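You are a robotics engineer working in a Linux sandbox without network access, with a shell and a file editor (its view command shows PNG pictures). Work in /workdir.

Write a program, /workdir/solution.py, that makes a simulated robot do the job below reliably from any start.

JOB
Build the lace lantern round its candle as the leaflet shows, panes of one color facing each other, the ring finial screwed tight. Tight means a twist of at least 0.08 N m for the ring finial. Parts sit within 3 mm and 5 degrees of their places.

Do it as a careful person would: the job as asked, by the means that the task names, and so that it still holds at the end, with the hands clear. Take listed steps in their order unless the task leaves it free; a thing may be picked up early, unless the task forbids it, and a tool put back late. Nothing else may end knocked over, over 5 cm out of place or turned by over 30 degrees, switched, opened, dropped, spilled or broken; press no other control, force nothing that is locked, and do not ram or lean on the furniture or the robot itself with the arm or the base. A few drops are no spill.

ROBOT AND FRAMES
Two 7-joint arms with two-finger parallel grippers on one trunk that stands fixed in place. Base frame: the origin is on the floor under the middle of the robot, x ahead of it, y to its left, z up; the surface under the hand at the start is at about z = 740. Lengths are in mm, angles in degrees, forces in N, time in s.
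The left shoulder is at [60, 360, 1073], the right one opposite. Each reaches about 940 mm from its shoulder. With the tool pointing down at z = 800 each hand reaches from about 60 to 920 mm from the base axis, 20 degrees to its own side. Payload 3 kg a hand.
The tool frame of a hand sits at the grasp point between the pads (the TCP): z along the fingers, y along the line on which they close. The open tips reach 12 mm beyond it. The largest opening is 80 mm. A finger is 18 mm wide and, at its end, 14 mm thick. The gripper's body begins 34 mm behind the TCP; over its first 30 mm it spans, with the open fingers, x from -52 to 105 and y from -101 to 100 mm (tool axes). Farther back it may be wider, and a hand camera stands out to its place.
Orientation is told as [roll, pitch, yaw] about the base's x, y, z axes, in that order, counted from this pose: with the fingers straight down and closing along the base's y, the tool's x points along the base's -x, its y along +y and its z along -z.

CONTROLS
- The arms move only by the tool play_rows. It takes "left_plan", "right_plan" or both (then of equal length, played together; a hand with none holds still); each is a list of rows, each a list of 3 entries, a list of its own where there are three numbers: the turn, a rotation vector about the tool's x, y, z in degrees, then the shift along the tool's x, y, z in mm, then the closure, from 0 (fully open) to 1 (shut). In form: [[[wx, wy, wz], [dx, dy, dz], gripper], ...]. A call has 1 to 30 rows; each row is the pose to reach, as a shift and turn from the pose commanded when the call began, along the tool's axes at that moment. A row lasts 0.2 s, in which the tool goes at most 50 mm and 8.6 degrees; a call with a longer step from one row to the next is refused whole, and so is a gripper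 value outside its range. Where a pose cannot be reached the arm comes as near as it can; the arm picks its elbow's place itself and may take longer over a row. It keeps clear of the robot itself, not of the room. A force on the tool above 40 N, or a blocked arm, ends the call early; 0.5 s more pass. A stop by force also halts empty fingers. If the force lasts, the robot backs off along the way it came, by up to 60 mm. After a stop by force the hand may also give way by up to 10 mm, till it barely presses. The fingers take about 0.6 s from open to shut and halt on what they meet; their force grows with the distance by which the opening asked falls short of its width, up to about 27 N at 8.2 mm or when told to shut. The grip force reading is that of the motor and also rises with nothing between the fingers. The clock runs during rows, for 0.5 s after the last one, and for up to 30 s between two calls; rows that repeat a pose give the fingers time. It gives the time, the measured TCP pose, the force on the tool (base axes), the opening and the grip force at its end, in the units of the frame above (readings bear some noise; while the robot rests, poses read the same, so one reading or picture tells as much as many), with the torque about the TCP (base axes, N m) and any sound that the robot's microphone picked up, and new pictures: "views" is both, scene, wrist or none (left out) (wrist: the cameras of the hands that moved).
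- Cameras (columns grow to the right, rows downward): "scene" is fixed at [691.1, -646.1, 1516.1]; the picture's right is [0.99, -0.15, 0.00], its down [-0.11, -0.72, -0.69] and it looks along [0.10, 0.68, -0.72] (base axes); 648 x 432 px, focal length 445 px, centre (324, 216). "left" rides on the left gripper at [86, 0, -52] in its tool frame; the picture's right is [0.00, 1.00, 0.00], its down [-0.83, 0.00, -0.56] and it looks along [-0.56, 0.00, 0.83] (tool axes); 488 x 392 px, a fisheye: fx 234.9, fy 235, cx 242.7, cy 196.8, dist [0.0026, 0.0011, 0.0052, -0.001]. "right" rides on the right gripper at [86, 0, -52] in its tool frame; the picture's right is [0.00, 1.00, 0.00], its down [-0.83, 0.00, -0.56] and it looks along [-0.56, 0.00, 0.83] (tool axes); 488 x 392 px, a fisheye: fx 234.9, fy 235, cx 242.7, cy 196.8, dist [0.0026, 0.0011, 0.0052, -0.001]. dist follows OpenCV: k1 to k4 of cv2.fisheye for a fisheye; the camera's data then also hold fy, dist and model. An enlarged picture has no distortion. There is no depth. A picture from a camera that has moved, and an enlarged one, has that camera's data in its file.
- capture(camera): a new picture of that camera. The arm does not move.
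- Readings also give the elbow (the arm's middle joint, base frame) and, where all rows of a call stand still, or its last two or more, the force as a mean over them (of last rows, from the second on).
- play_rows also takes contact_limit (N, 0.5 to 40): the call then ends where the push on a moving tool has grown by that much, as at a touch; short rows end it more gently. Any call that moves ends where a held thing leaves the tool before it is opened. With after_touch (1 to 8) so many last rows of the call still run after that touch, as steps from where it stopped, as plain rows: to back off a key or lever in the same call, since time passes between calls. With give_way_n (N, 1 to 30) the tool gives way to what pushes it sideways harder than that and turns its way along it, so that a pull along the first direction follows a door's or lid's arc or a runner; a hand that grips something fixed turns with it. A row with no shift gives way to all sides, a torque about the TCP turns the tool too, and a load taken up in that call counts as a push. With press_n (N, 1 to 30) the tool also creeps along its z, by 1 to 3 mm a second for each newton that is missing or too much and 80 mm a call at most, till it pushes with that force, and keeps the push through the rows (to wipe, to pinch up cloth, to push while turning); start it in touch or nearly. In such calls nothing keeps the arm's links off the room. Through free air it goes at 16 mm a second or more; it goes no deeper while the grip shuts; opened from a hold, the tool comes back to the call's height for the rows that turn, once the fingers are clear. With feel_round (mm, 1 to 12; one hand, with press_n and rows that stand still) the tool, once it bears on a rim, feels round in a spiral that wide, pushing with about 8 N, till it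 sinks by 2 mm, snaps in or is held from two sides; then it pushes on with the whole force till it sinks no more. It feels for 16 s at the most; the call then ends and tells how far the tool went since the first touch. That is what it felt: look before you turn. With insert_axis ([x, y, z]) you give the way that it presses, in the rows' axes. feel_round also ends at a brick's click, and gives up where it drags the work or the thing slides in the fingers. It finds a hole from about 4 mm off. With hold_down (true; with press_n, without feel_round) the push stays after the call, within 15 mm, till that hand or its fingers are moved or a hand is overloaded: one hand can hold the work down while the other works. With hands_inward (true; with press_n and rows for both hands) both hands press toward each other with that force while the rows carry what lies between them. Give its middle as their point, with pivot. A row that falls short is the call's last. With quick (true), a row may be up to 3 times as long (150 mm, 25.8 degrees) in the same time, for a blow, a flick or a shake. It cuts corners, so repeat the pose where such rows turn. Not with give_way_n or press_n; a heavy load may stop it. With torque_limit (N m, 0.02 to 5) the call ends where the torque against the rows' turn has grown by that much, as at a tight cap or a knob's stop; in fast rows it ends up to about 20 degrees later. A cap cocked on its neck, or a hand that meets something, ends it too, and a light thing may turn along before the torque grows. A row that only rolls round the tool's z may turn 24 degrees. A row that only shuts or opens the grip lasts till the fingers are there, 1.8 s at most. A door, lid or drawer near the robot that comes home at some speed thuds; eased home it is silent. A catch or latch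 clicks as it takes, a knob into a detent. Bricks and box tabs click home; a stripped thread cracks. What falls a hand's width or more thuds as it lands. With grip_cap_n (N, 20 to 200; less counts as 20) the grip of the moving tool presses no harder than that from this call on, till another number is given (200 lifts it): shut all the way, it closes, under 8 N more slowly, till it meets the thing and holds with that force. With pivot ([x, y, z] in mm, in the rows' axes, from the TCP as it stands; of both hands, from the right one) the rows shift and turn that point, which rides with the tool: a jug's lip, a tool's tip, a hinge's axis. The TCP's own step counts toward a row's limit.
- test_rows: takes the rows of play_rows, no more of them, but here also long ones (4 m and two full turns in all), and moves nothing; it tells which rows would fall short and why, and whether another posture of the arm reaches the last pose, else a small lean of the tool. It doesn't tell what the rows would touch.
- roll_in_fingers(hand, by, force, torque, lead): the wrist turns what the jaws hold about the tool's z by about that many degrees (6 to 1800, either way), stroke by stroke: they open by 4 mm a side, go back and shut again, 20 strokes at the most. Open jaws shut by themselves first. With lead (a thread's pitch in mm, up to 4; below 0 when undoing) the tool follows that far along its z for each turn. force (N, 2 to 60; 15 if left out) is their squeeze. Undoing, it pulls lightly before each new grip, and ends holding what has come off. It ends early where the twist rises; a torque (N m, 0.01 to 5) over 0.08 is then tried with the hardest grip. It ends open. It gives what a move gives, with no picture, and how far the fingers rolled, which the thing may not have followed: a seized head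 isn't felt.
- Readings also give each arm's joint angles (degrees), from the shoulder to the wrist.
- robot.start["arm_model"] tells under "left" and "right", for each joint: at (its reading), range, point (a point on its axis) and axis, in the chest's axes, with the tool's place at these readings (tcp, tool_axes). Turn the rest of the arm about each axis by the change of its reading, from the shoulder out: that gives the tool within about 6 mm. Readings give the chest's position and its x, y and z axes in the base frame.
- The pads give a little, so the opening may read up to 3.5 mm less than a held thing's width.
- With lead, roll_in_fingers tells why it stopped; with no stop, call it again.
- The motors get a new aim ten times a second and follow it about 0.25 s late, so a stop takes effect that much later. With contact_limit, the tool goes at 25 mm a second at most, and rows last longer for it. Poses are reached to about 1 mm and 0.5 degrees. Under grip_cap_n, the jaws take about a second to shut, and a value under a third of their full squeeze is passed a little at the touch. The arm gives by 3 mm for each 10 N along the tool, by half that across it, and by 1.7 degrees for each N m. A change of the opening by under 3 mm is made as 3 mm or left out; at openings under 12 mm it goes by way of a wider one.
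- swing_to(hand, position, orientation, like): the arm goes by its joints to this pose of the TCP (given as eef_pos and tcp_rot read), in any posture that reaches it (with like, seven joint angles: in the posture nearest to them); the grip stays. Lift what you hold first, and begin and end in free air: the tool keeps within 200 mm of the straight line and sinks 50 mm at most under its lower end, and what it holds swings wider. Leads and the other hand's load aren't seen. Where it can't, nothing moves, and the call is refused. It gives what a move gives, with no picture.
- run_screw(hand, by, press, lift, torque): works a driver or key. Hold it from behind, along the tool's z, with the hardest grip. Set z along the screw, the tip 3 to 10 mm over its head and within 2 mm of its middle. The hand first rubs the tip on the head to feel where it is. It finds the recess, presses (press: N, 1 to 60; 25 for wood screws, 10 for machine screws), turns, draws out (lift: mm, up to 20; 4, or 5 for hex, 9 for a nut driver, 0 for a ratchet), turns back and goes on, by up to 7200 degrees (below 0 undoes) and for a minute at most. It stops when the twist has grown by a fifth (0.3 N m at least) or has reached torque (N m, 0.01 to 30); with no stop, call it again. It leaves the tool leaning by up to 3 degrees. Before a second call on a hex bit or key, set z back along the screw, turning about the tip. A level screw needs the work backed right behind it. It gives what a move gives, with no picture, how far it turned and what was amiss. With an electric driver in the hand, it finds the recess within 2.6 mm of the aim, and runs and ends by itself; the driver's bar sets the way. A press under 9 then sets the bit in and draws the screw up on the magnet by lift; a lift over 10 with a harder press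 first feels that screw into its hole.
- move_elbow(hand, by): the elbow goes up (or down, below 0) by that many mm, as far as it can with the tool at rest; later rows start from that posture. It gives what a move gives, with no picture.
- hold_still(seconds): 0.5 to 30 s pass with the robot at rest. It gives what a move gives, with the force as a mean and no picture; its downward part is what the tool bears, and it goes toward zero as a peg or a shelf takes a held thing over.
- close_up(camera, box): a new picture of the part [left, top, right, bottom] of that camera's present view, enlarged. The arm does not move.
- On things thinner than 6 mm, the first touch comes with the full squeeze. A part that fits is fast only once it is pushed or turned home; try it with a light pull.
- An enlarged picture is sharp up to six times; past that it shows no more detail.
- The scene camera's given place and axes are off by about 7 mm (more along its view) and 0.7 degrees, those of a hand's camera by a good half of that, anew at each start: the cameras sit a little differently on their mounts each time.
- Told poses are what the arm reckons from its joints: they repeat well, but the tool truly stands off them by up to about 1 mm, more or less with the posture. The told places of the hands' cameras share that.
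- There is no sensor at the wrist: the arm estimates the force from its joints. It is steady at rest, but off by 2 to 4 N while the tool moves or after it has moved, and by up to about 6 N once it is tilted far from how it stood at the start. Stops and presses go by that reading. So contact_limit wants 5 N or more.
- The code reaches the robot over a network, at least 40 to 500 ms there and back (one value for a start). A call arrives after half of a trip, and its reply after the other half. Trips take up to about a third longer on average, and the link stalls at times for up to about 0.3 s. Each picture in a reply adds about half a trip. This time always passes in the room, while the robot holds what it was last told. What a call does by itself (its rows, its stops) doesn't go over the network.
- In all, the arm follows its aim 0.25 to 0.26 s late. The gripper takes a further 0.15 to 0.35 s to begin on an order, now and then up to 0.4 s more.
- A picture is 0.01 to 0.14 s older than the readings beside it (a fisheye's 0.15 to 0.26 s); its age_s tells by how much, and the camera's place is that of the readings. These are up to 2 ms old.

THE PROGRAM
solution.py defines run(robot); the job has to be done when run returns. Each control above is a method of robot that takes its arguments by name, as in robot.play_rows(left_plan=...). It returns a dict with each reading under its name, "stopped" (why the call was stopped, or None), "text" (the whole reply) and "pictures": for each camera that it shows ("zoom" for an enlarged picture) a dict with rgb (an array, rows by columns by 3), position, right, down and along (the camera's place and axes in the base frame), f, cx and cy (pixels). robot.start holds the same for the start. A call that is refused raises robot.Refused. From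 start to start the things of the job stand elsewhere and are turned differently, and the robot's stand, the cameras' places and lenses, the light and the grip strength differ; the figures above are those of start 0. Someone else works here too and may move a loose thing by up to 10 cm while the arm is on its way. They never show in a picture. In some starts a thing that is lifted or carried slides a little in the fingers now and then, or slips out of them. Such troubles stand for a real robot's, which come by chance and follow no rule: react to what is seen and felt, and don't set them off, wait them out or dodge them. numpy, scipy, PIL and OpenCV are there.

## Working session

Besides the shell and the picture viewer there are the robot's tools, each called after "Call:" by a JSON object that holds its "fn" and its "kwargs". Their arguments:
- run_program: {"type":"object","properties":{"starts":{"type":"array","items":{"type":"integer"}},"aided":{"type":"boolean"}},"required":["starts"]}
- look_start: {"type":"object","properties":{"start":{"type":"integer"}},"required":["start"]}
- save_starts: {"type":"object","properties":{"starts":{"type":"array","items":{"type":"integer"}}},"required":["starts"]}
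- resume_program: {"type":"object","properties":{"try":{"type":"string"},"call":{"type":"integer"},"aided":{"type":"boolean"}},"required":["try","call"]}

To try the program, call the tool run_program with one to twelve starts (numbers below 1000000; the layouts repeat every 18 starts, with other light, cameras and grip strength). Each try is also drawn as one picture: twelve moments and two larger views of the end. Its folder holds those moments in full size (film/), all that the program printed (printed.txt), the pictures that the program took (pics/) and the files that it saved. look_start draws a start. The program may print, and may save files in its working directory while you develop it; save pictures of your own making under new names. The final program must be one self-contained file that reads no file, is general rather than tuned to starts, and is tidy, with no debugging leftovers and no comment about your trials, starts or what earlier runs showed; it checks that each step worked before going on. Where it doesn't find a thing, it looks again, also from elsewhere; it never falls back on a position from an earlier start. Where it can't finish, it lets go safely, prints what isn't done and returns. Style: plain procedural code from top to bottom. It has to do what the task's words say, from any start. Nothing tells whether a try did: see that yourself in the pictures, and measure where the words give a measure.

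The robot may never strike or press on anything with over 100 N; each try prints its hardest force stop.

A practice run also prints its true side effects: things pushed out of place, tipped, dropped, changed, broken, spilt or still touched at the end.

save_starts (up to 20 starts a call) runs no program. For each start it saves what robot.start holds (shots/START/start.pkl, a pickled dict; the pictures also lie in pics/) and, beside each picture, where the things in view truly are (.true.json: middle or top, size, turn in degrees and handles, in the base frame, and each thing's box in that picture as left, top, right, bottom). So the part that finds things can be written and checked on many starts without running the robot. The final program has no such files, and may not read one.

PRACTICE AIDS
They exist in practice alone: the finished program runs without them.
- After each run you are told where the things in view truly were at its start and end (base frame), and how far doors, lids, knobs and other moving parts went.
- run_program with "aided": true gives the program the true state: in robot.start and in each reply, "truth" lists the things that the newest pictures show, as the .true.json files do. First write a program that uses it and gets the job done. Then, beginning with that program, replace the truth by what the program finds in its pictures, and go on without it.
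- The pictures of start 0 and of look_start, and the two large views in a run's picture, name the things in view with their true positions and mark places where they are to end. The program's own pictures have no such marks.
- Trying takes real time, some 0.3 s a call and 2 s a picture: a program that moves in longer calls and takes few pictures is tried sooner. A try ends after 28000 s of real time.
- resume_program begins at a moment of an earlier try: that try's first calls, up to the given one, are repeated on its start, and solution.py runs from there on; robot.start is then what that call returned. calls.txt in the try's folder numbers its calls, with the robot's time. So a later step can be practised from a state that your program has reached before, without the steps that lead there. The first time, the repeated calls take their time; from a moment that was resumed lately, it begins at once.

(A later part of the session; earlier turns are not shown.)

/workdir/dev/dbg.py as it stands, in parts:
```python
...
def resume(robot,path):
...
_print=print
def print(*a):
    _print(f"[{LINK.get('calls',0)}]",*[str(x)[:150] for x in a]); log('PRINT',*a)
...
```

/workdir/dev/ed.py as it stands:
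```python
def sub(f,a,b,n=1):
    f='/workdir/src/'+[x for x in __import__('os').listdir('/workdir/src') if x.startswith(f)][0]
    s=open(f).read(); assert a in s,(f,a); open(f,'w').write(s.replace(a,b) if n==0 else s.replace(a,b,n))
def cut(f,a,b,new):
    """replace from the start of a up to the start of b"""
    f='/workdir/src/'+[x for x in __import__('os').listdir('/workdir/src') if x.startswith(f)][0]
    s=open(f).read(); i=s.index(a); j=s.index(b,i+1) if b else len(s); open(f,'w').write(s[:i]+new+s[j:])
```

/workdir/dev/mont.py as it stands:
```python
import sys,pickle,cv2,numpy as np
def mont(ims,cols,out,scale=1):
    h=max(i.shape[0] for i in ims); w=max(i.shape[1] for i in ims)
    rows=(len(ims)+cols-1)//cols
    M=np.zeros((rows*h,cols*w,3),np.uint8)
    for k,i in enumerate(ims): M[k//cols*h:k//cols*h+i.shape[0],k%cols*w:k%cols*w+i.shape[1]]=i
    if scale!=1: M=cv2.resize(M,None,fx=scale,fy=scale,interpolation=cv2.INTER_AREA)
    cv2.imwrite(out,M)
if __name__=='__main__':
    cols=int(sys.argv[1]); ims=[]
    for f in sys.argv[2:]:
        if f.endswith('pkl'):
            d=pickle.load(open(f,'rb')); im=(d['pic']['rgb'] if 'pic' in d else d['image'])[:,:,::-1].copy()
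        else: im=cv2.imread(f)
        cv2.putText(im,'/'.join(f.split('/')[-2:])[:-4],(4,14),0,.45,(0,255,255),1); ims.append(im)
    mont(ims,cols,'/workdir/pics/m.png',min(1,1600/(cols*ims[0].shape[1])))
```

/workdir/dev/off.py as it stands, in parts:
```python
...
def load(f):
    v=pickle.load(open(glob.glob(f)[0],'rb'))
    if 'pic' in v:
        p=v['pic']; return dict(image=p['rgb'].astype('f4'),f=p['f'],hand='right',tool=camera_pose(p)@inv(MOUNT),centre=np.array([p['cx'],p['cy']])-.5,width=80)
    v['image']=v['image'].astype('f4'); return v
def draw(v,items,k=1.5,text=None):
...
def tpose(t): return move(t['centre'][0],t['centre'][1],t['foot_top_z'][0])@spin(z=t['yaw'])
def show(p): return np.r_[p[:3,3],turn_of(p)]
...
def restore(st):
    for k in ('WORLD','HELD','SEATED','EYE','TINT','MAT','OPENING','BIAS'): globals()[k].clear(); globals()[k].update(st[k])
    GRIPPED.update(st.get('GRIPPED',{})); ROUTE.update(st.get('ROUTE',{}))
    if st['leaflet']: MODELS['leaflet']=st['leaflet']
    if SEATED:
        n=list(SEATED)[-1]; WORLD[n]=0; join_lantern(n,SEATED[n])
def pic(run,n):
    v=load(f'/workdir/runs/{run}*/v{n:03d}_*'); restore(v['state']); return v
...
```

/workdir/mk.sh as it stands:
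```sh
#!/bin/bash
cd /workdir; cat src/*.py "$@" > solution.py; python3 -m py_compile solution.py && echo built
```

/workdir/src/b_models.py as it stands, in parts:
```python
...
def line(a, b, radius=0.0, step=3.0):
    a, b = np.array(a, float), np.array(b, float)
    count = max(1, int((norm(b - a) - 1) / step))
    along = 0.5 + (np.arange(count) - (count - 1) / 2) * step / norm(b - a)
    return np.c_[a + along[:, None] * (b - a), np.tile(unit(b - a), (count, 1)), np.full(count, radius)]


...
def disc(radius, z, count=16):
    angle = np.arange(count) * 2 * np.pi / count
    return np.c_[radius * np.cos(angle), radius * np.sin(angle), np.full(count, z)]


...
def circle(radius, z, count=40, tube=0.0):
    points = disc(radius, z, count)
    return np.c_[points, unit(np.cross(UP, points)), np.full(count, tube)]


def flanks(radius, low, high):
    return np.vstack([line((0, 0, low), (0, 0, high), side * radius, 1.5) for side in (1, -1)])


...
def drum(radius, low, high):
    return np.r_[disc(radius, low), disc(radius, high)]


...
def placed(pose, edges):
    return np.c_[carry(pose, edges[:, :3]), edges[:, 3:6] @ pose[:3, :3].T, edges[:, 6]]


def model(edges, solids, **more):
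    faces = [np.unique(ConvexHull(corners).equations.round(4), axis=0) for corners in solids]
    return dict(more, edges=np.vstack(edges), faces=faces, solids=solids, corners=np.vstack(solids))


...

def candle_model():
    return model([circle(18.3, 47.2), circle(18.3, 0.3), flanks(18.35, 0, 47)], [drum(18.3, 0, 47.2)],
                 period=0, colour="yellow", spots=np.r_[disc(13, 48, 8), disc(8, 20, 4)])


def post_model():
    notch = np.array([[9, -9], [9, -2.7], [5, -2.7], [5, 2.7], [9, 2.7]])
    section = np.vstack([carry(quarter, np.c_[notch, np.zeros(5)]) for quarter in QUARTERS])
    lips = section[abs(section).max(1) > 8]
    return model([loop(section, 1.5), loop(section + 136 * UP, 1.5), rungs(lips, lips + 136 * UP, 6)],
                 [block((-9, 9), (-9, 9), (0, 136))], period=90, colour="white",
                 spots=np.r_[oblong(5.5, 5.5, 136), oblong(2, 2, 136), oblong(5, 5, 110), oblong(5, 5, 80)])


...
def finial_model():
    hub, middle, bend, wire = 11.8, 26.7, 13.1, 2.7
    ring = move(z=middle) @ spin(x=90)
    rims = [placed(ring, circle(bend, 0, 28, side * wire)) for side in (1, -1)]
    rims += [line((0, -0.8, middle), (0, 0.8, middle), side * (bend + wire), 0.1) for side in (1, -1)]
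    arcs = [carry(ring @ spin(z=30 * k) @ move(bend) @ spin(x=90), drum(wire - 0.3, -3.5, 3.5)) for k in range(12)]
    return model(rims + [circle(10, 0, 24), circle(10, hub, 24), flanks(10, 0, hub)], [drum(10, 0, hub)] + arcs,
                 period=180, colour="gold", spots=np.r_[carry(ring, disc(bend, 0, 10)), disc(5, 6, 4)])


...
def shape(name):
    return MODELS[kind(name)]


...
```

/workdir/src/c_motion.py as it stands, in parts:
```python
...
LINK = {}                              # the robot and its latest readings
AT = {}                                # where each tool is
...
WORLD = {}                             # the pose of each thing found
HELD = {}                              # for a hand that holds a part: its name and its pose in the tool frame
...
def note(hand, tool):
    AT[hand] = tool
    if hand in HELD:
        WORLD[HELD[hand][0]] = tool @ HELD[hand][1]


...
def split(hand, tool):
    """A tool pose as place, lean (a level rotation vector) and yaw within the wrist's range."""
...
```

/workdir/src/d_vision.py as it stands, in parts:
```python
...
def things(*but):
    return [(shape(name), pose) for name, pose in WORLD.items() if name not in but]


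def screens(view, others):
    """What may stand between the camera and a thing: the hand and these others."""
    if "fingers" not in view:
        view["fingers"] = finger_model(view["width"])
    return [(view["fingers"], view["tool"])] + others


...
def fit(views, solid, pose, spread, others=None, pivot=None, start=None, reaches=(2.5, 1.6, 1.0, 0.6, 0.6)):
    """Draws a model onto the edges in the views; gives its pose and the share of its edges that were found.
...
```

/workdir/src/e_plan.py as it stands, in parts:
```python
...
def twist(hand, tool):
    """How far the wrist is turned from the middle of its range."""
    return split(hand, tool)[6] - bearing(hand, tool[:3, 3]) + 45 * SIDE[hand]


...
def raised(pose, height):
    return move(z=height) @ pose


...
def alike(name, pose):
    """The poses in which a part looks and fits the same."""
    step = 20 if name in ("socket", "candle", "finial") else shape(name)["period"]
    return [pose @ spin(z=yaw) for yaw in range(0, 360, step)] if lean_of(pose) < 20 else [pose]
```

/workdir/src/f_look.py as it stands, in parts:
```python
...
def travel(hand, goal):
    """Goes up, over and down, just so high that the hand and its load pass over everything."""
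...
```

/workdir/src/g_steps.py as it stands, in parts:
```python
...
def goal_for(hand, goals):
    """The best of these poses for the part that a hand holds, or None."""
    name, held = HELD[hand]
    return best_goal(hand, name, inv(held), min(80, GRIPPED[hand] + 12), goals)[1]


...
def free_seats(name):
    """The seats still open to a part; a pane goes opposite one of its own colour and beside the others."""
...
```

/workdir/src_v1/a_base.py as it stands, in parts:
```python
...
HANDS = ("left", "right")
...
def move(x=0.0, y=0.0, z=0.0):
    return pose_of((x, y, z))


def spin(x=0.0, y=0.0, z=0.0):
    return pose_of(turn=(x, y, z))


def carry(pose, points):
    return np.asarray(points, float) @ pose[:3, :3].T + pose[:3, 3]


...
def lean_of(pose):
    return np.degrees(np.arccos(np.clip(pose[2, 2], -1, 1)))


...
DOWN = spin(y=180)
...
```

```bash
cd /workdir/dev; cat > /tmp/a.py <<'E'
from off import *
ims=[]
for n in (33,36,37,43):
    v=pic('033_start42',n)
    T=[t for t in v['truth'] if 'votive' in t['name']]; print(n,T)
    nv=pic('033_start42',n+1); P=WORLD.get('candle'); v=pic('033_start42',n)
    im=draw(v,[(shape('candle'),P,screens(v,things('candle')))],k=1.5)
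    ims.append(im); print(im.shape)
cv2.imwrite('/tmp/o.png',mont(ims,2)) if False else None
import inspect as I, mont as M; print(I.getsource(M))
E
PYTHONPATH=. python3 /tmp/a.py; for r in 37 39 40 43 44 45 46 47 48 51 53; do echo $r; grep -E "held candle|seated.*" ../runs/033_start$r/log.txt | head -5 | tail -4 | cut -c1-140; done
```

```text
37
[71 149s]   seated 0.9 [-0.4 -0.3  0.1  0.2 -0.2  0. ] err [0.6 0.8 0.7] yaw -17.6 tilt 0.2/0
[82 175s]   held candle 0.98 change [-0.9  0.1 -0.5  0.   0.5 -0. ] err [ 0.7 -0.4 -0.7] yaw 36.6 tilt 0.6/0
[84 177s]   held candle 1.0 change [-0.4  0.1  0.2  0.1  0.1 -0.1] err [ 0.7 -0.5 -1.3] yaw 36.7 tilt 0.2/0
[91 187s]  photo 37 see_seated l f 294 track [-0.4 -0.5  0.2  0.5  0.2  0.1]
39
[160 266s]   seated 0.96 [ 0.2 -0.6  0.3  0.2  0.2  0. ] err [0.9 0.2 0.1] yaw 6.9 tilt 0.2/0
[171 290s]   held candle 1.0 change [-1.   0.1  1.5  0.1 -0.9  0. ] err [ 0.6  0.6 -2.6] yaw -29.9 tilt 0.8/0
[173 292s]   held candle 0.88 change [ 0.5 -0.  -0.4 -0.1  0.5 -0. ] err [ 0.2  1.3 -1.8] yaw -30.2 tilt 0.6/1
[175 293s]   held candle 0.86 change [ 0.1 -0.  -0.  -0.1  0.  -0. ] err [ 0.6  1.2 -1.8] yaw -29.7 tilt 0.2/0
40
[77 185s]   seated 0.93 [-0.2 -0.3 -0.  -0.  -0.2 -0. ] err [-0.9  0.8 -1.3] yaw 0.9 tilt 0.2/0
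[88 213s]   held candle 0.98 change [-0.8  0.   0.7  0.2 -1.7  0. ] err [ 0.7 -0.8 -1.8] yaw -24.0 tilt 1.6/0
[90 216s]   held candle 0.97 change [ 0.1 -0.1 -0.  -0.2  0.1 -0. ] err [ 0.3 -0.9 -1.6] yaw -24.0 tilt 0.3/1
[97 227s]  photo 38 see_seated l f 484 track [ 0.1 -0.3  0.1  0.1  0.4  0.1]
43
[81 194s]   seated 0.94 [ 0.5 -0.1  0.2  0.  -0.   0. ] err [0.3 0.5 0.3] yaw -34.8 tilt 0.0/0
[92 221s]   held candle 0.94 change [-1.1  0.1  0.9 -0.1 -1.2 -0. ] err [-0.  -0.6 -2. ] yaw -41.8 tilt 1.0/0
[94 223s]   held candle 0.94 change [ 0.2 -0.1 -0.2 -0.   0.1  0. ] err [-0.4 -0.1 -1.8] yaw -42.4 tilt 0.3/1
[101 235s]  photo 40 see_seated l f 509 track [0.4 0.7 0.  0.2 0.  0. ]
44
[79 190s]   seated 0.92 [-0.4  0.   0.2 -0.   0.1  0. ] err [ 0.4 -0.4 -0. ] yaw -42.9 tilt 0.1/0
[90 218s]   held candle 0.98 change [-2.1  0.   0.8 -0.2 -1.3 -0. ] err [ 1.  -0.5 -2.5] yaw 13.2 tilt 1.3/0
[92 220s]   held candle 0.88 change [ 0.6 -0.  -0.3  0.   0.3  0. ] err [-0.1 -0.  -2.1] yaw 13.1 tilt 0.1/1
[94 222s]   held candle 0.87 change [-0.   0.  -0.   0.1  0.   0. ] err [ 0.1  0.  -1.3] yaw 13.1 tilt 0.1/1
45
[79 193s]   seated 0.97 [-0.  -0.2  0.1  0.4  0.1 -0. ] err [ 0.1 -0.6  1.1] yaw -39.0 tilt 0.4/0
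[91 225s]   held candle 1.0 change [-1.1  0.1  1.2 -0.2 -1.  -0.1] err [-0.3  0.4 -2.4] yaw -6.9 tilt 1.2/0
[93 227s]   held candle 0.99 change [ 0.1  0.  -0.1  0.1  0.1  0. ] err [-0.3  0.4 -2.5] yaw -7.0 tilt 0.2/1
[100 238s]  photo 38 see_seated l f 455 track [-0.8 -0.4 -0.6  0.2  0.1 -0.2]
46
[78 198s]   seated 0.98 [ 0.1  0.2  0.1 -0.   0.2 -0. ] err [0.6 1.1 0.3] yaw -6.9 tilt 0.2/0
[90 230s]   held candle 0.98 change [-0.7  0.1  0.8 -0.4 -1.9  0.1] err [ 0.2 -0.4 -1.6] yaw 33.6 tilt 2.4/1
[92 233s]   held candle 0.98 change [ 0.   0.   0.  -0.1  0.1  0. ] err [ 0.4 -0.6 -1.7] yaw 33.2 tilt 0.4/2
[99 246s]  photo 39 see_seated l f 463 track [ 0.1 -0.4  0.1 -0.4  0.1 -0. ]
47
[76 149s]   seated 0.98 [ 0.2 -0.2  0.   0.4  0.2 -0. ] err [-0.3 -0.8 -0. ] yaw 6.2 tilt 0.5/0
[89 185s]   held candle 0.9 change [-2.8  0.4  1.  -1.1  0.8 -2.3] err [ 0.6 -2.  -3.9] yaw -4.9 tilt 2.5/4
[105 214s]   held candle 0.93 change [-0.8 -0.1  0.6  0.  -1.7  0. ] err [ 0.6 -0.7 -1.6] yaw -5.7 tilt 1.7/0
[107 216s]   held candle 0.98 change [ 0.1 -0.  -0.   0.   0.1 -0. ] err [ 0.3 -0.3 -1.8] yaw -6.6 tilt 0.1/1
48
[79 175s]   seated 0.97 [-0.2 -0.1  0.3  0.2  0.2  0. ] err [-0.1 -0.5  0.1] yaw -42.2 tilt 0.2/0
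[91 205s]   held candle 0.99 change [-0.9  0.1  0.4 -0.4 -1.3 -0. ] err [ 0.  -0.5 -2.1] yaw -40.2 tilt 1.3/0
[93 208s]   held candle 0.87 change [ 0.6  0.  -0.3  0.3  0.4  0. ] err [ 0.2 -0.4 -1.9] yaw -39.6 tilt 0.2/1
[100 217s]  photo 38 see_seated l f 447 track [ 0.2  0.2 -0.5  0.2  0.1 -0.5]
51
[87 182s]   seated 0.97 [-0.1 -0.1  0.4  0.  -0.   0. ] err [-0.2  0.9  0.6] yaw 41.1 tilt 0.0/0
[98 207s]   held candle 0.94 change [-2.4  0.2  0.1 -0.   1.7  0. ] err [ 0.2 -0.9 -1.2] yaw -3.8 tilt 1.8/0
[100 209s]   held candle 0.95 change [-0.3  0.2  0.3 -0.1  0.1  0. ] err [ 0.1 -0.2 -1.2] yaw -3.9 tilt 0.3/2
[102 210s]   held candle 0.94 change [ 0.1 -0.1 -0.1 -0.2 -0.   0.1] err [ 0.6 -0.7 -1.6] yaw -3.9 tilt 0.3/2
53
[80 190s]   seated 1.0 [ 0.2  0.1  0.3 -0.1  0.1 -0. ] err [ 1.3 -0.5  0. ] yaw -32.3 tilt 0.2/0
[92 223s]   held candle 0.94 change [-0.5  0.1  0.1  0.2 -1.5  0. ] err [ 1.1  0.4 -1.6] yaw 3.8 tilt 1.6/0
[94 225s]   held candle 0.94 change [-1.8 -0.  -0.2 -0.3  3.4 -0. ] err [ 0.9 -0.1 -2. ] yaw 3.9 tilt 3.5/1
[96 227s]   held candle 0.88 change [-0.1 -0.4  0.1 -0.5  0.   0.1] err [ 0.9 -0.2 -1.2] yaw 4.3 tilt 0.3/2Traceback (most recent call last):
  File "/tmp/a.py", line 1, in <module>
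    from off import *
  File "/workdir/dev/off.py", line 3, in <module>
    for _f in sorted(glob.glob('/workdir/src/*.py')): exec(compile(open(_f).read(),_f,'exec'))
                                                      ~~~~^^^^^^^^^^^^^^^^^^^^^^^^^^^^^^^^^^^^
  File "/workdir/src/a_base.py", line 7, in <module>
    import cv2
ModuleNotFoundError: No module named 'cv2'
```

```bash
cd /workdir/dev; cat > /tmp/a.py <<'E'
from off import *
ims=[]
for n in (33,36,37,43):
    v=pic('033_start42',n)
    T=[t for t in v['truth'] if 'votive' in t['name']]; print(n,T)
    v=pic('033_start42',n); P=tpose(T[0])
    im=draw(v,[(shape('candle'),P,screens(v,things('candle')))],k=1.5)
    ims.append(im); print(im.shape)
mont(ims,2,'/tmp/o.png')
E
./py /tmp/a.py
```

```text
33 [{'name': 'votive candle', 'centre': [780.0, 257.0, 764.0], 'size': [37.0, 37.0, 48.0], 'yaw': 169.0, 'tilt': 0, 'foot_top_z': [740.0, 788.0]}]
(732, 732, 3)
36 [{'name': 'votive candle', 'centre': [658.0, -36.0, 806.0], 'size': [37.0, 37.0, 48.0], 'yaw': -154.0, 'tilt': 2, 'foot_top_z': [781.0, 830.0]}]
(732, 732, 3)
37 [{'name': 'votive candle', 'centre': [658.0, -36.0, 774.0], 'size': [37.0, 37.0, 48.0], 'yaw': -154.0, 'tilt': 0, 'foot_top_z': [750.0, 798.0]}]
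(732, 732, 3)
43 [{'name': 'votive candle', 'centre': [658.0, -36.0, 774.0], 'size': [37.0, 37.0, 48.0], 'yaw': -154.0, 'tilt': 0, 'foot_top_z': [750.0, 798.0]}]
(732, 732, 3)
```

View /tmp/o.png

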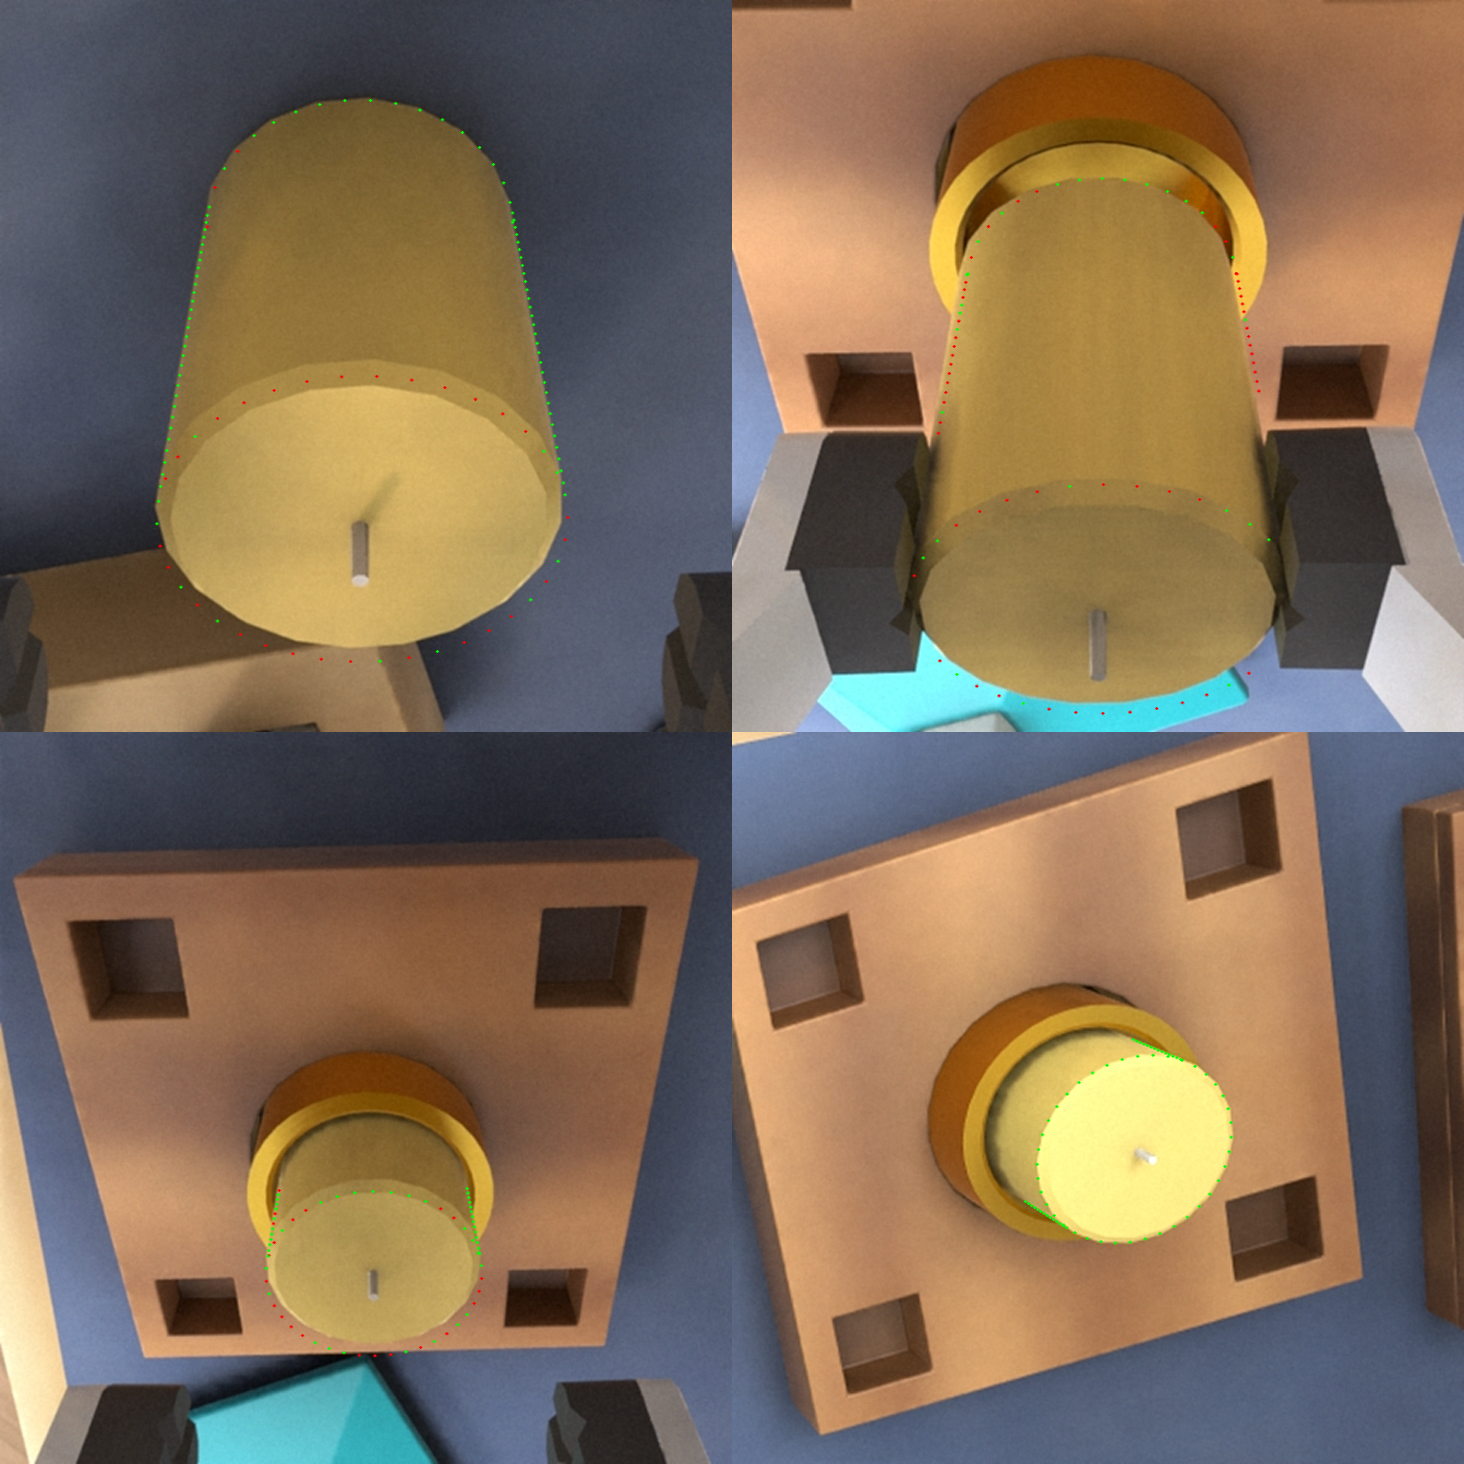

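```bash
cd /workdir/dev; cat > /tmp/a.py <<'E'
from off import *
V=[]
for d in sorted(glob.glob('/workdir/runs/033*')):
    for f in sorted(glob.glob(d+'/v0[2-6]*')):
        if not any(k in f for k in ('line_up','see_seated','sight')): continue
        v=load(f); st=v['state']
        if 'socket' not in st['SEATED'] or 'candle' in st['SEATED']: continue
        T=[t for t in v['truth'] if 'votive' in t['name']]
        if T and T[0]['tilt']<2: V.append((f,v,T[0]))
print(len(V))
def test(rt,zc,r=18.35,rb=18.3,zb=.3):
    m=model([circle(rt,48),circle(r-.05,zc),circle(rb,zb),flanks(r,0,zc)],[np.r_[drum(r-.05,0,zc),disc(rt,48)]])
    out={}
    for f,v,t in V:
        restore(v['state']); P=move(t['centre'][0],t['centre'][1],t['centre'][2]-24)
        p,s=fit([v],m,P,(3,3,3,1,1,1),things('candle'),P)
        out.setdefault(f.split('_')[-1],[]).append(np.r_[carry(p,[0,0,24])[2]-t['centre'][2],norm(carry(p,[0,0,24])[:2]-t['centre'][:2]),s])
    print(rt,zc,r,{k[:-4]:(np.mean(o,0).round(2).tolist(),np.std(o,0)[0].round(2)) for k,o in out.items()})
for rt,zc in ((17,46),(16.5,46),(17,46.5),(17,45.5),(16.8,46)): test(rt,zc)
test(17,46,18.5,18.45); test(16.9,46,18.2,18.2)
E
./py /tmp/a.py
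```

```text
57
17 46 18.35 {'sight': ([-0.46, 0.61, 0.91], np.float64(0.53)), 'up': ([-1.18, 0.82, 0.93], np.float64(0.67)), 'seated': ([-0.68, 0.85, 0.96], np.float64(0.33))}
16.5 46 18.35 {'sight': ([-0.32, 0.67, 0.92], np.float64(0.54)), 'up': ([-0.92, 0.67, 0.87], np.float64(0.54)), 'seated': ([-0.26, 0.96, 0.89], np.float64(0.39))}
17 46.5 18.35 {'sight': ([-0.85, 0.62, 0.92], np.float64(0.58)), 'up': ([-1.18, 0.8, 0.91], np.float64(0.64)), 'seated': ([-0.89, 0.83, 0.97], np.float64(0.3))}
17 45.5 18.35 {'sight': ([0.16, 0.64, 0.85], np.float64(0.44)), 'up': ([-1.07, 0.79, 0.85], np.float64(0.87)), 'seated': ([-0.52, 0.82, 0.91], np.float64(0.44))}
16.8 46 18.35 {'sight': ([-0.58, 0.63, 0.95], np.float64(0.49)), 'up': ([-1.07, 0.75, 0.92], np.float64(0.62)), 'seated': ([-0.55, 0.85, 0.97], np.float64(0.34))}
17 46 18.5 {'sight': ([-1.28, 0.83, 0.94], np.float64(0.5)), 'up': ([-1.54, 1.15, 0.95], np.float64(0.58)), 'seated': ([-1.31, 0.7, 0.97], np.float64(0.29))}
16.9 46 18.2 {'sight': ([0.27, 1.01, 0.89], np.float64(0.51)), 'up': ([-0.81, 0.8, 0.91], np.float64(0.79)), 'seated': ([-0.01, 1.42, 0.96], np.float64(0.41))}
```

```bash
cd /workdir/dev; cat > /tmp/e.py <<'E'
from ed import *
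cut('b_','def candle_model','def post_model','''def candle_model():
    return model([circle(16.8, 48), circle(18.3, 46.1), circle(18.3, 0.3), flanks(18.35, 0, 46)],
                 [np.r_[drum(18.3, 0, 46.1), disc(16.8, 48)]],
                 period=0, colour="yellow", spots=np.r_[disc(13, 48, 8), disc(8, 20, 4)])


''')
E
./py /tmp/e.py
cat > /tmp/a.py <<'E'
from off import *
V=[]
for d in sorted(glob.glob('/workdir/runs/033*')):
    n=0
    for f in sorted(glob.glob(d+'/v*line_up*')):
        st=pickle.load(open(f,'rb'))['state']
        if any(h[0]=='finial' for h in st['HELD'].values()) and n<2:
            v=load(f); T=[t for t in v['truth'] if 'finial' in t['name']]; n+=1
            V.append((f,v,T[0]))
pickle.dump(V,open('/tmp/fin.pkl','wb'))
for f,v,t in V:
    st=v['state']; H=st['HELD'][v['hand']][1]; P=v['tool']@H
    print(f[14:],t['centre'],t['tilt'],'est lean',lean_of(P).round(1),show(inv(DOWN)@H), 'tool lean',lean_of(v['tool']@DOWN).round(1))
E
./py /tmp/a.py
```

```text
033_start37/v118_line_up.pkl [646.0, -103.0, 988.0] 1 est lean 0.3 [ -0.   0. -37.  -0.   0.   0.] tool lean 0.3
033_start37/v119_line_up.pkl [646.0, -104.0, 968.0] 4 est lean 0.2 [  2.06   0.   -37.06   0.13  -2.58  -1.18] tool lean 2.5
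033_start39/v176_line_up.pkl [647.0, -117.0, 989.0] 1 est lean 0.4 [ -0.   0. -37.  -0.   0.  -0.] tool lean 0.4
033_start39/v177_line_up.pkl [646.0, -118.0, 968.0] 3 est lean 0.3 [  1.48  -0.26 -38.    -0.37  -3.03  -0.82] tool lean 3.2
033_start40/v101_line_up.pkl [639.0, -91.0, 987.0] 0 est lean 0.4 [   0.    0.  -37.   -0.    0. -180.] tool lean 0.4
033_start40/v102_line_up.pkl [641.0, -94.0, 966.0] 4 est lean 0.3 [   0.31    0.11  -36.71    5.      0.18 -179.79] tool lean 3.5
033_start43/v110_line_up.pkl [657.0, -76.0, 988.0] 0 est lean 0.5 [  0.  -0. -37.  -0.   0.  -0.] tool lean 0.5
033_start43/v111_line_up.pkl [655.0, -78.0, 969.0] 3 est lean 0.1 [  1.12  -0.23 -37.92  -0.28  -2.71  -0.55] tool lean 2.7
033_start44/v102_line_up.pkl [704.0, 10.0, 989.0] 1 est lean 0.1 [  -0.    0.  -37.   -0.    0. -180.] tool lean 0.1
033_start44/v103_line_up.pkl [704.0, 12.0, 969.0] 3 est lean 0.2 [  1.5   -0.39 -37.22  -3.96   0.72 179.67] tool lean 2.5
033_start45/v099_line_up.pkl [647.0, -102.0, 988.0] 1 est lean 0.2 [ -0.   0. -37.  -0.   0.   0.] tool lean 0.2
033_start45/v100_line_up.pkl [647.0, -104.0, 969.0] 3 est lean 0.0 [  1.98  -0.   -38.24   0.1   -2.08  -0.07] tool lean 2.1
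033_start46/v120_line_up.pkl [689.0, -20.0, 989.0] 2 est lean 0.1 [  -0.    0.  -37.   -0.    0. -180.] tool lean 0.1
033_start46/v121_line_up.pkl [688.0, -19.0, 968.0] 3 est lean 0.2 [   1.43    1.08  -37.41    4.7     2.03 -179.76] tool lean 3.0
033_start47/v103_line_up.pkl [647.0, -101.0, 988.0] 1 est lean 0.1 [   0.   -0.  -37.   -0.    0. -180.] tool lean 0.1
033_start47/v104_line_up.pkl [648.0, -100.0, 967.0] 3 est lean 0.1 [  1.83   0.   -37.31  -5.72  -0.2  179.37] tool lean 3.6
033_start51/v163_line_up.pkl [672.0, -21.0, 987.0] 1 est lean 0.3 [  0.   0. -37.  -0.   0.   0.] tool lean 0.3
033_start51/v164_line_up.pkl [672.0, -19.0, 968.0] 3 est lean 0.2 [  1.29   0.79 -37.66   0.84  -2.59  -0.22] tool lean 2.7
033_start53/v104_line_up.pkl [696.0, 1.0, 988.0] 0 est lean 0.3 [ -0.   0. -37.  -0.   0.  -0.] tool lean 0.3
033_start53/v105_line_up.pkl [695.0, 2.0, 968.0] 3 est lean 0.1 [  1.44   0.01 -38.17  -0.08  -2.93  -1.04] tool lean 3.0
```

```bash
cd /workdir/dev; cat > /tmp/a.py <<'E'
from off import *
V=pickle.load(open('/tmp/fin.pkl','rb'))
def fm(r=10,rb=10,zb=0,rt=10,hub=11.8,middle=26.7,bend=13.1,wire=2.7):
    ring = move(z=middle) @ spin(x=90)
    rims = [placed(ring, circle(bend, 0, 28, side * wire)) for side in (1, -1)]
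    rims += [line((0, -0.8, middle), (0, 0.8, middle), side * (bend + wire), 0.1) for side in (1, -1)]
    arcs = [carry(ring @ spin(z=30 * k) @ move(bend) @ spin(x=90), drum(wire - 0.3, -3.5, 3.5)) for k in range(12)]
    return model(rims + [circle(rb, zb, 24), circle(rt, hub, 24), flanks(r, zb, hub)], [np.r_[disc(rb,zb),disc(rt,hub)]] + arcs)
def test(show_=False,**k):
    m=fm(**k); out=[]; ims=[]
    for f,v,t in V[::2]:
        restore(v['state']); tool=v['tool']; P=tool@HELD[v['hand']][1]
        p,s=fit([v],m,P,(3,1,3,1,4,1.5),things('finial'),tool)
        d=inv(tool)@p@inv(P)@tool
        out.append(np.r_[show(d),s,carry(p,[0,0,21.25])-t['centre']])
        if show_: ims.append(draw(v,[(m,p,screens(v,things('finial')))],k=2.5))
    out=np.array(out); print(k,'mean',out.mean(0),'sd',out.std(0)[[0,2,4]])
    return ims
if __name__=='__main__':
    test(); test(zb=.8); test(rb=9.6,zb=.3); test(r=9.8,rb=9.8,rt=9.8); test(r=9.8,rb=9.8,rt=9.8,zb=.6); test(hub=11.2,zb=.8); test(hub=12.3,zb=.8);test(zb=1.2);
    ims=test(True,zb=.8)
    print([i.shape for i in ims])
    mont(ims[:2],2,'/tmp/o.png',.7)
E
./py /tmp/a.py
```

```text
{} mean [ 0.89  0.   -0.24 -0.11 -2.45  0.26  0.96  0.3   0.43 -0.73] sd [0.8  0.47 0.49]
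{'zb': 0.8} mean [ 0.47  0.03 -0.2  -0.   -0.64  0.21  0.93  0.26  0.35 -0.78] sd [0.75 0.45 0.49]
{'rb': 9.6, 'zb': 0.3} mean [ 0.44  0.03 -0.23 -0.01 -0.37  0.17  0.93  0.23  0.33 -0.76] sd [0.75 0.44 0.47]
{'r': 9.8, 'rb': 9.8, 'rt': 9.8} mean [ 1.06  0.01 -0.44 -0.17 -1.87  0.14  0.96  0.18  0.44 -0.54] sd [0.75 0.47 0.47]
{'r': 9.8, 'rb': 9.8, 'rt': 9.8, 'zb': 0.6} mean [ 0.81  0.01 -0.43 -0.15 -0.66  0.14  0.95  0.14  0.37 -0.56] sd [0.75 0.44 0.48]
{'hub': 11.2, 'zb': 0.8} mean [ 0.26  0.07 -0.12  0.03 -0.49  0.06  0.92  0.31  0.27 -0.86] sd [0.66 0.27 0.63]
{'hub': 12.3, 'zb': 0.8} mean [ 0.58  0.02 -0.23  0.   -0.73  0.17  0.93  0.23  0.37 -0.75] sd [0.81 0.49 0.55]
{'zb': 1.2} mean [ 0.27  0.06 -0.19  0.06  0.3   0.2   0.92  0.22  0.32 -0.8 ] sd [0.72 0.44 0.47]
{'zb': 0.8} mean [ 0.47  0.03 -0.2  -0.   -0.64  0.21  0.93  0.26  0.35 -0.78] sd [0.75 0.45 0.49]
[(1220, 1220, 3), (1220, 1220, 3), (1220, 1220, 3), (1220, 1220, 3), (1220, 1220, 3), (1220, 1220, 3), (1220, 1220, 3), (1220, 1220, 3), (1220, 1220, 3), (1220, 1220, 3)]
```

View /tmp/o.png

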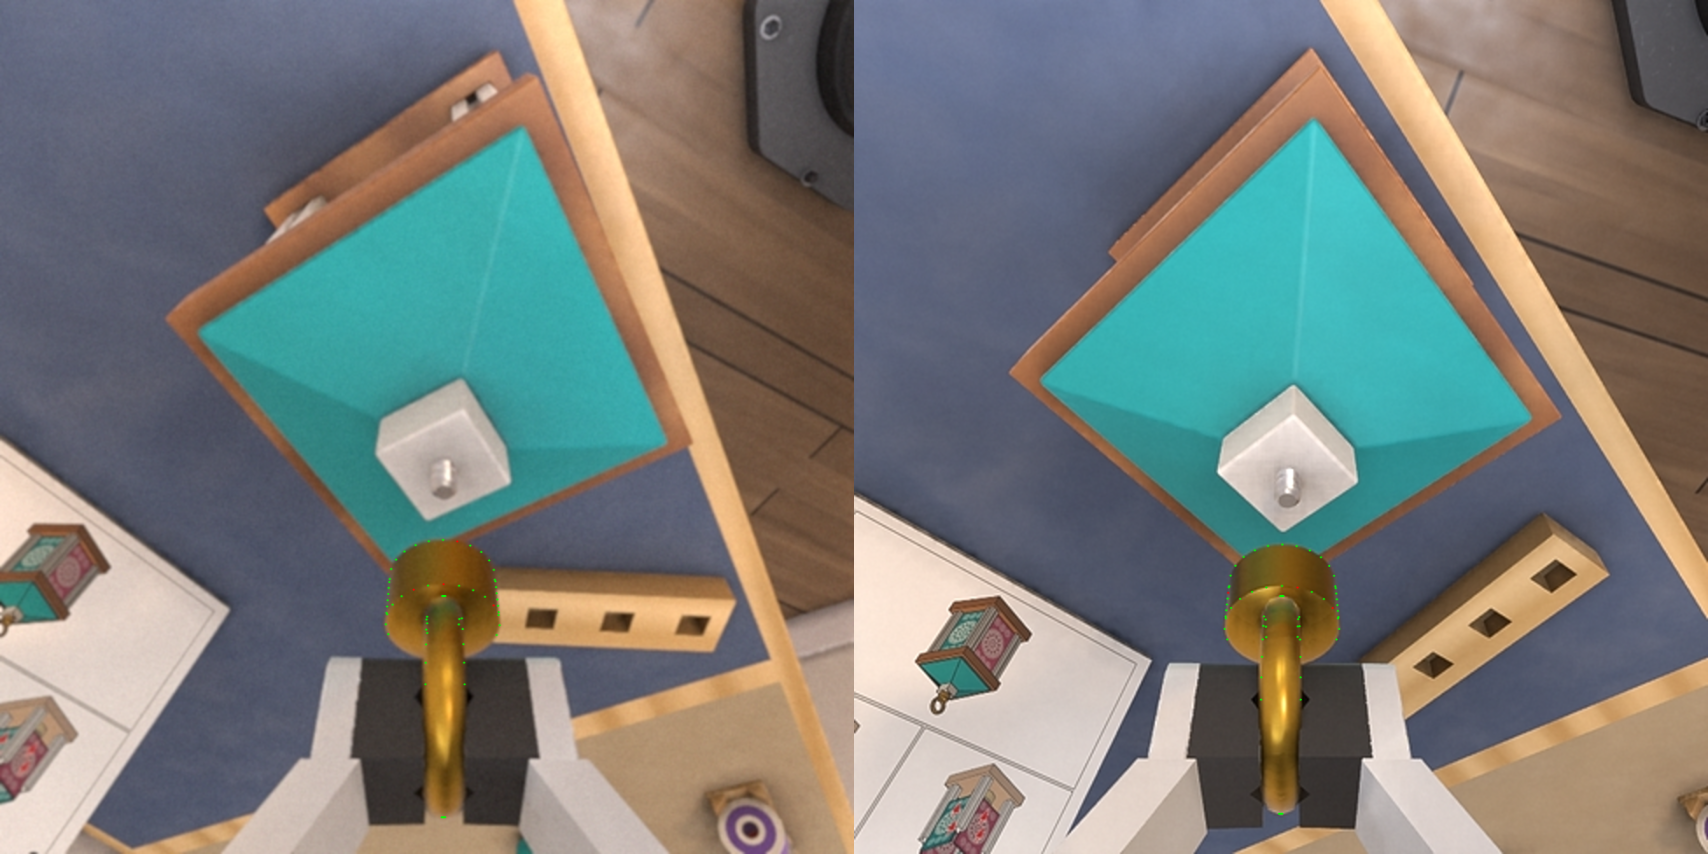

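```bash
cd /workdir/dev; cat > /tmp/e.py <<'E'
from ed import *
sub('b_','''    return model(rims + [circle(10, 0, 24), circle(10, hub, 24), flanks(10, 0, hub)], [drum(10, 0, hub)] + arcs,
''','''    return model(rims + [circle(9.7, 0.5, 24), circle(9.9, hub, 24), flanks(9.9, 0.5, hub)], [drum(9.8, 0, hub)] + arcs,
''')
E
./py /tmp/e.py; cd ../runs; grep -n "===== finial" 033_start40/log.txt; awk '/===== finial/{f=1} f' 033_start40/log.txt | head -48 | cut -c1-150; echo; awk '/===== finial/{f=1} f' 033_start48/log.txt | head -40 | cut -c1-150; sed -n 330,345p 033_start48/calls.txt | cut -c1-200
```

```text
348:[305 625s] ===== finial real 1437
[305 625s] ===== finial real 1437
[307 630s]  photo 97 sight r f 840 track [-0.4 -0.8  0.4  0.4 -0.  -0.1]
[307 630s]   refine finial share 0.8 sure 0.72 moved [1.2 1.6] err [0.6 0.9 2.3] yaw 0.8 tilt 100.2/104
[309 633s]  photo 98 sight r f 1189 track [ 0.1  0.1  0.1  0.  -0.1  0.2]
[309 633s]   refine finial share 0.78 sure 0.72 moved [0.5 1.8] err [0.3 0.9 2.3] yaw 0.5 tilt 101.9/104
[311 637s]   feel left 0.9 F [0.5, -1.7, -0.9]
[312 638s]   jaws right 0 -> 19.2
[313 640s]   took finial right lean 3 spare 53
[313 640s] == hand over right
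[316 650s]  photo 99 hand_over l f 1044 track [ 0.8 -0.   0.8  0.2 -0.1 -0.1]
[316 650s]   seen 1.0 [-0.8  0.8 -1.8  1.8 -0.2 -0.3]
[318 653s]  photo 100 hand_over l f 1035 track [ 0.3 -0.4 -0.1 -0.1  0.1 -0.1]
[318 653s]   seen 0.96 [-0.2  0.1 -0.5  0.4  0.2  1.3]
[320 657s]   feel left 0.3 F [-2.4, -2.4, 1.1]
[321 658s]   jaws left 0 -> 5.3
[322 660s]   jaws right 35.6 -> 35.3
[324 667s] ===== handed real 1516
[326 672s]  photo 101 line_up l f 392 track [-0.2  0.9 -0.3  0.  -0.4 -0.1]
[326 672s]   held finial 0.97 change [ 1.7  0.  -0.2 -0.1 -3.2 -0.1] err [ 0.9  0.4 -1.4] yaw 0.2 tilt 3.5/0
[326 672s]   lantern 0.87 [640.77 -93.08 738.7 ] 101.9 err [-0.2 -0.1 -1.3] yaw -0.1 tilt 0.0/0
[326 672s]   seat 0.88 [-0.2 -0.1 -0.3  0.   0.   0.1] part off [ 1.3  0.7 35.7 -0.1  3.5  0.2]
[328 675s]  photo 102 line_up l f 489 track [-0.  -0.  -0.5 -0.1  0.3  0.1]
[328 675s]   held finial 0.98 change [ 0.1  0.  -0.1  0.1  0.1 -0. ] err [-0.1  0.8 -0.7] yaw -0.1 tilt 0.4/4
[328 675s]   lantern 0.94 [640.98 -93.08 738.73] 102.0 err [-0.  -0.1 -1.3] yaw 0.0 tilt 0.0/0
[328 675s]   seat 0.94 [-0.2 -0.  -0.2 -0.  -0.  -0. ] part off [ 0.3  0.2 15.  -0.  -0.4 -0.1]
[331 680s]   feel left 2.5 F [-1.5, 0.2, 4.3]
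[334 683s]  photo 103 line_up l f 412 track [-0.3 -0.4  0.5 -0.2 -0.3  0.1]
[334 683s]   held finial 0.98 change [ 0.1 -0.1  0.   0.2 -2.8  0.3] err [-0.1  0.1 -1.8] yaw -0.4 tilt 3.2/0
[334 683s]   lantern 0.37 [640.85 -93.69 740.06] 101.9 err [-0.1 -0.7  0.1] yaw -0.1 tilt 0.0/0
[334 683s]   seat 0.06 [-0.1 -0.5  0.2 -0.  -0.  -0. ] part off [-1.5  0.7 33.4 -0.   3.2 -0.2]
[336 686s]  photo 104 line_up l f 501 track [ 0.2  0.2  0.3  0.3  0.  -0.2]
[336 686s]   held finial 1.0 change [-0.2  0.   0.2  0.1  0.2  0.1] err [ 0.4  0.3 -2. ] yaw -0.0 tilt 0.4/4
[336 686s]   lantern 0.42 [640.74 -93.3  738.37] 101.9 err [-0.3 -0.3 -1.6] yaw -0.1 tilt 0.0/0
[336 686s]   seat 0.22 [ 0.2  0.1 -0.  -0.  -0.   0.7] part off [-0.7 -0.6 15.9  0.4 -0.2 -0.7]
[338 688s]  photo 105 line_up l f 501 track [-0.3 -0.2 -0.3 -0.  -0.   0.1]
[338 688s]   held finial 0.98 change [ 0.1 -0.  -0.  -0.  -0.1 -0.1] err [-0.5  0.6 -1.1] yaw -0.4 tilt 0.1/3
[338 688s]   lantern 0.38 [640.23 -93.09 738.9 ] 101.9 err [-0.8 -0.1 -1.1] yaw -0.1 tilt 0.0/0
[338 688s]   seat 0.24 [ 0.4  0.1  0.5  0.   0.  -0.6] part off [-0.8 -0.3 13.7 -0.1  0.1  1.4]
[340 690s]  photo 106 line_up l f 503 track [ 0.1  0.3  0.2 -0.1  0.2 -0.2]
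[340 690s]   held finial 1.0 change [-0.1 -0.   0.  -0.1  0.1  0.2] err [ 0.4  0.5 -1.6] yaw -0.8 tilt 0.3/4
[340 690s]   lantern 0.51 [638.72 -90.92 741.78] 102.0 err [-2.3  2.1  1.8] yaw -0.0 tilt 0.0/0
[340 690s]   seat 0.41 [ 0.2  0.2 -0.1  0.  -0.   0.9] part off [-1.9 -1.6 12.  -0.2 -0.3 -1.7]
[342 692s]  photo 107 line_up l f 500 track [ 0.3 -0.3 -0.   0.  -0.1  0.2]
[342 692s]   held finial 1.0 change [ 0.1  0.  -0.1 -0.  -0.1 -0.2] err [ 0.1  0.5 -1.8] yaw -0.1 tilt 0.2/3
[342 692s]   TROUBLE in see_lantern the lantern is not where it stood
[342 692s] PRINT Setback with the finial: the lantern is not where it stood.
[342 692s] RECOVER finial
[342 692s] ===== mishap real 1583

[317 595s] ===== finial real 1336
[320 608s]  photo 97 sight l f 1042 track [ 0.   0.7 -0.8 -0.1  0.2  0.1]
[320 608s]   refine finial share 0.95 sure 0.95 moved [0.9 3.7] err [-0.9  0.8  2.9] yaw 0.4 tilt 104.0/104
[322 609s]  photo 98 sight l f 1497 track [ 0.3 -0.   0.3  0.  -0.2  0. ]
[322 609s]   refine finial share 0.99 sure 0.99 moved [0.5 0.8] err [-1.3  0.6  2.5] yaw 0.2 tilt 103.9/104
[324 613s]   feel left 0.8 F [-2.8, 0.5, -1.2]
[325 614s]   jaws left 0 -> 19.2
[326 616s]   took finial left lean 9 spare 55
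[326 616s] == hand over left
[329 624s]  photo 99 hand_over r f 1046 track [-0.2 -0.1  0.3  0.3  0.   0.3]
[329 624s]   seen 0.87 [ 0.3  0.6 -0.7 -0.3 -0.3 -0.8]
[331 626s]  photo 100 hand_over r f 1032 track [ 0.2  0.7 -1.  -0.4 -0.2 -0.4]
[331 626s]   seen 0.94 [-0.6  0.   0.4  0.1  0.   0.3]
[333 630s]   feel left 0.2 F [-0.7, -2.5, 1.1]
[334 631s]   jaws right 0 -> 5.3
[335 633s]   jaws left 35.6 -> 35.3
[337 639s] ===== handed real 1412
[338 643s]   TROUBLE in go the right hand was stopped on its way: it fell short
[338 643s] PRINT Setback with the finial: the right hand was stopped on its way: it fell short.
[338 643s] RECOVER finial
[338 643s] ===== mishap real 1419
[341 646s]   TROUBLE in go the right hand was stopped on its way: it fell short
[341 646s]   TROUBLE in recover the right hand was stopped on its way: it fell short
[341 646s] PRINT Setback with the finial: the right hand was stopped on its way: it fell short.
[341 646s] RECOVER finial
[341 646s] ===== mishap real 1424
[344 649s]   TROUBLE in go the right hand was stopped on its way: it fell short
[344 649s]   TROUBLE in recover the right hand was stopped on its way: it fell short
[344 649s] PRINT Setback with the finial: the right hand was stopped on its way: it fell short.
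[344 649s] RECOVER None
[344 649s] ===== mishap real 1429
[347 652s]   TROUBLE in go the right hand was stopped on its way: it fell short
[347 652s]   TROUBLE in recover the right hand was stopped on its way: it fell short
[347 652s] PRINT Setback with the finial: the right hand was stopped on its way: it fell short.
[347 652s] RECOVER finial
[347 652s] ===== mishap real 1434
[351 657s]  photo 101 wide_views l f 290 track [-1.8  0.2  0.7 -0.1  0.   0. ]
[352 657s]  photo 102 wide_views r f 286 track [ 0.9  0.4 -0.2 -0.  -0.2  0.1]
[353 657s]  photo 103 weigh l f 737 track [-0.1  0.1  0.1  0.   0.  -0. ]
[353 657s]   refine lantern share 0.71 sure 0.71 moved [0.6 0.3] err [-1.2 -0.4 -0.5] yaw 0.3 tilt 0.0/0
330 626.4 s play_rows
331 626.6 s close_up
332 627.7 s play_rows
333 630.0 s play_rows
334 631.3 s play_rows
335 632.6 s play_rows
336 634.2 s play_rows
337 639.2 s play_rows
338 642.9 s play_rows
339 644.0 s play_rows
340 644.9 s play_rows
341 645.8 s play_rows
342 646.9 s play_rows
343 647.8 s play_rows
344 648.8 s play_rows
345 649.7 s play_rows
```

```bash
cd /workdir; grep -h -A1 "line_up" runs/033_start*/log.txt | head -0; for r in 37 39 43 44 45 46 47 51 53; do awk '/===== finial/{f=1} f' runs/033_start$r/log.txt | awk '/line_up/{g=1} g' | grep "feel left" | tr '\n' ' '; echo; done
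cat > dev/x1.py <<'E'
def run(robot):
    resume(robot,'033_start48/s0337')
    for h in HANDS: note(h,AT[h])
    def tx(): _print([l for l in LINK['text'].split('\n') if not l.startswith(('left_','chest'))])
    tx()
    h='right'; name='finial'
    goals=[g for s in free_seats(name) for g in alike(name,raised(WORLD['lantern']@s,5))]
    goal=goal_for(h,goals); T=raised(goal,30)@inv(HELD[h][1])
    _print(split(h,AT[h]),split(h,T),twist(h,AT[h]),twist(h,T))
    global play
    _play=play
    def play(p,**k):
        _print([split(h,x).round().tolist() for x in p[h][::3]])
        r=_play(p,**k); tx(); return r
    try: travel(h,T)
    except Trouble as e: _print(e)
E
./mk.sh dev/dbg.py dev/x1.py
```

```text
[382 685s]   feel left 3.4 F [0.4, -0.2, 6.0] [391 695s]   feel left 3.7 F [-0.7, -1.0, 4.0] [393 713s]   feel left 0.5 F [-1.1, -0.1, 8.6] 
[457 706s]   feel left 1.3 F [1.6, -0.2, 3.0] [458 706s]   feel left 1.3 F [1.7, -0.1, 2.8] 
[357 723s]   feel left 0.9 F [-1.0, 0.1, 1.7] [358 724s]   feel left 0.9 F [-0.9, 0.2, 1.9] 
[330 631s]   feel left 3.4 F [-0.7, -1.6, 8.6] [339 642s]   feel left 1.9 F [1.2, -3.4, 5.4] [340 643s]   feel left 1.9 F [1.2, -3.4, 5.7] 
[332 673s]   feel left 3.7 F [0.7, -1.3, 6.7] [343 686s]   feel left 3.6 F [0.1, -0.4, 1.2] 
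[377 820s]   feel left 1.6 F [-1.7, -0.4, 3.6] [378 821s]   feel left 1.6 F [-1.8, -0.5, 3.8] 
[344 599s]   feel left 1.5 F [0.9, 0.1, 2.4] [345 599s]   feel left 1.5 F [1.3, -0.2, 3.4] 
[443 742s]   feel left 0.4 F [0.2, -1.6, 2.6] [444 743s]   feel left 0.6 F [0.3, -1.7, 2.5] 
[353 718s]   feel left 1.7 F [0.1, -0.2, 3.0] [354 719s]   feel left 1.7 F [0.2, -0.2, 3.1] 
built
```

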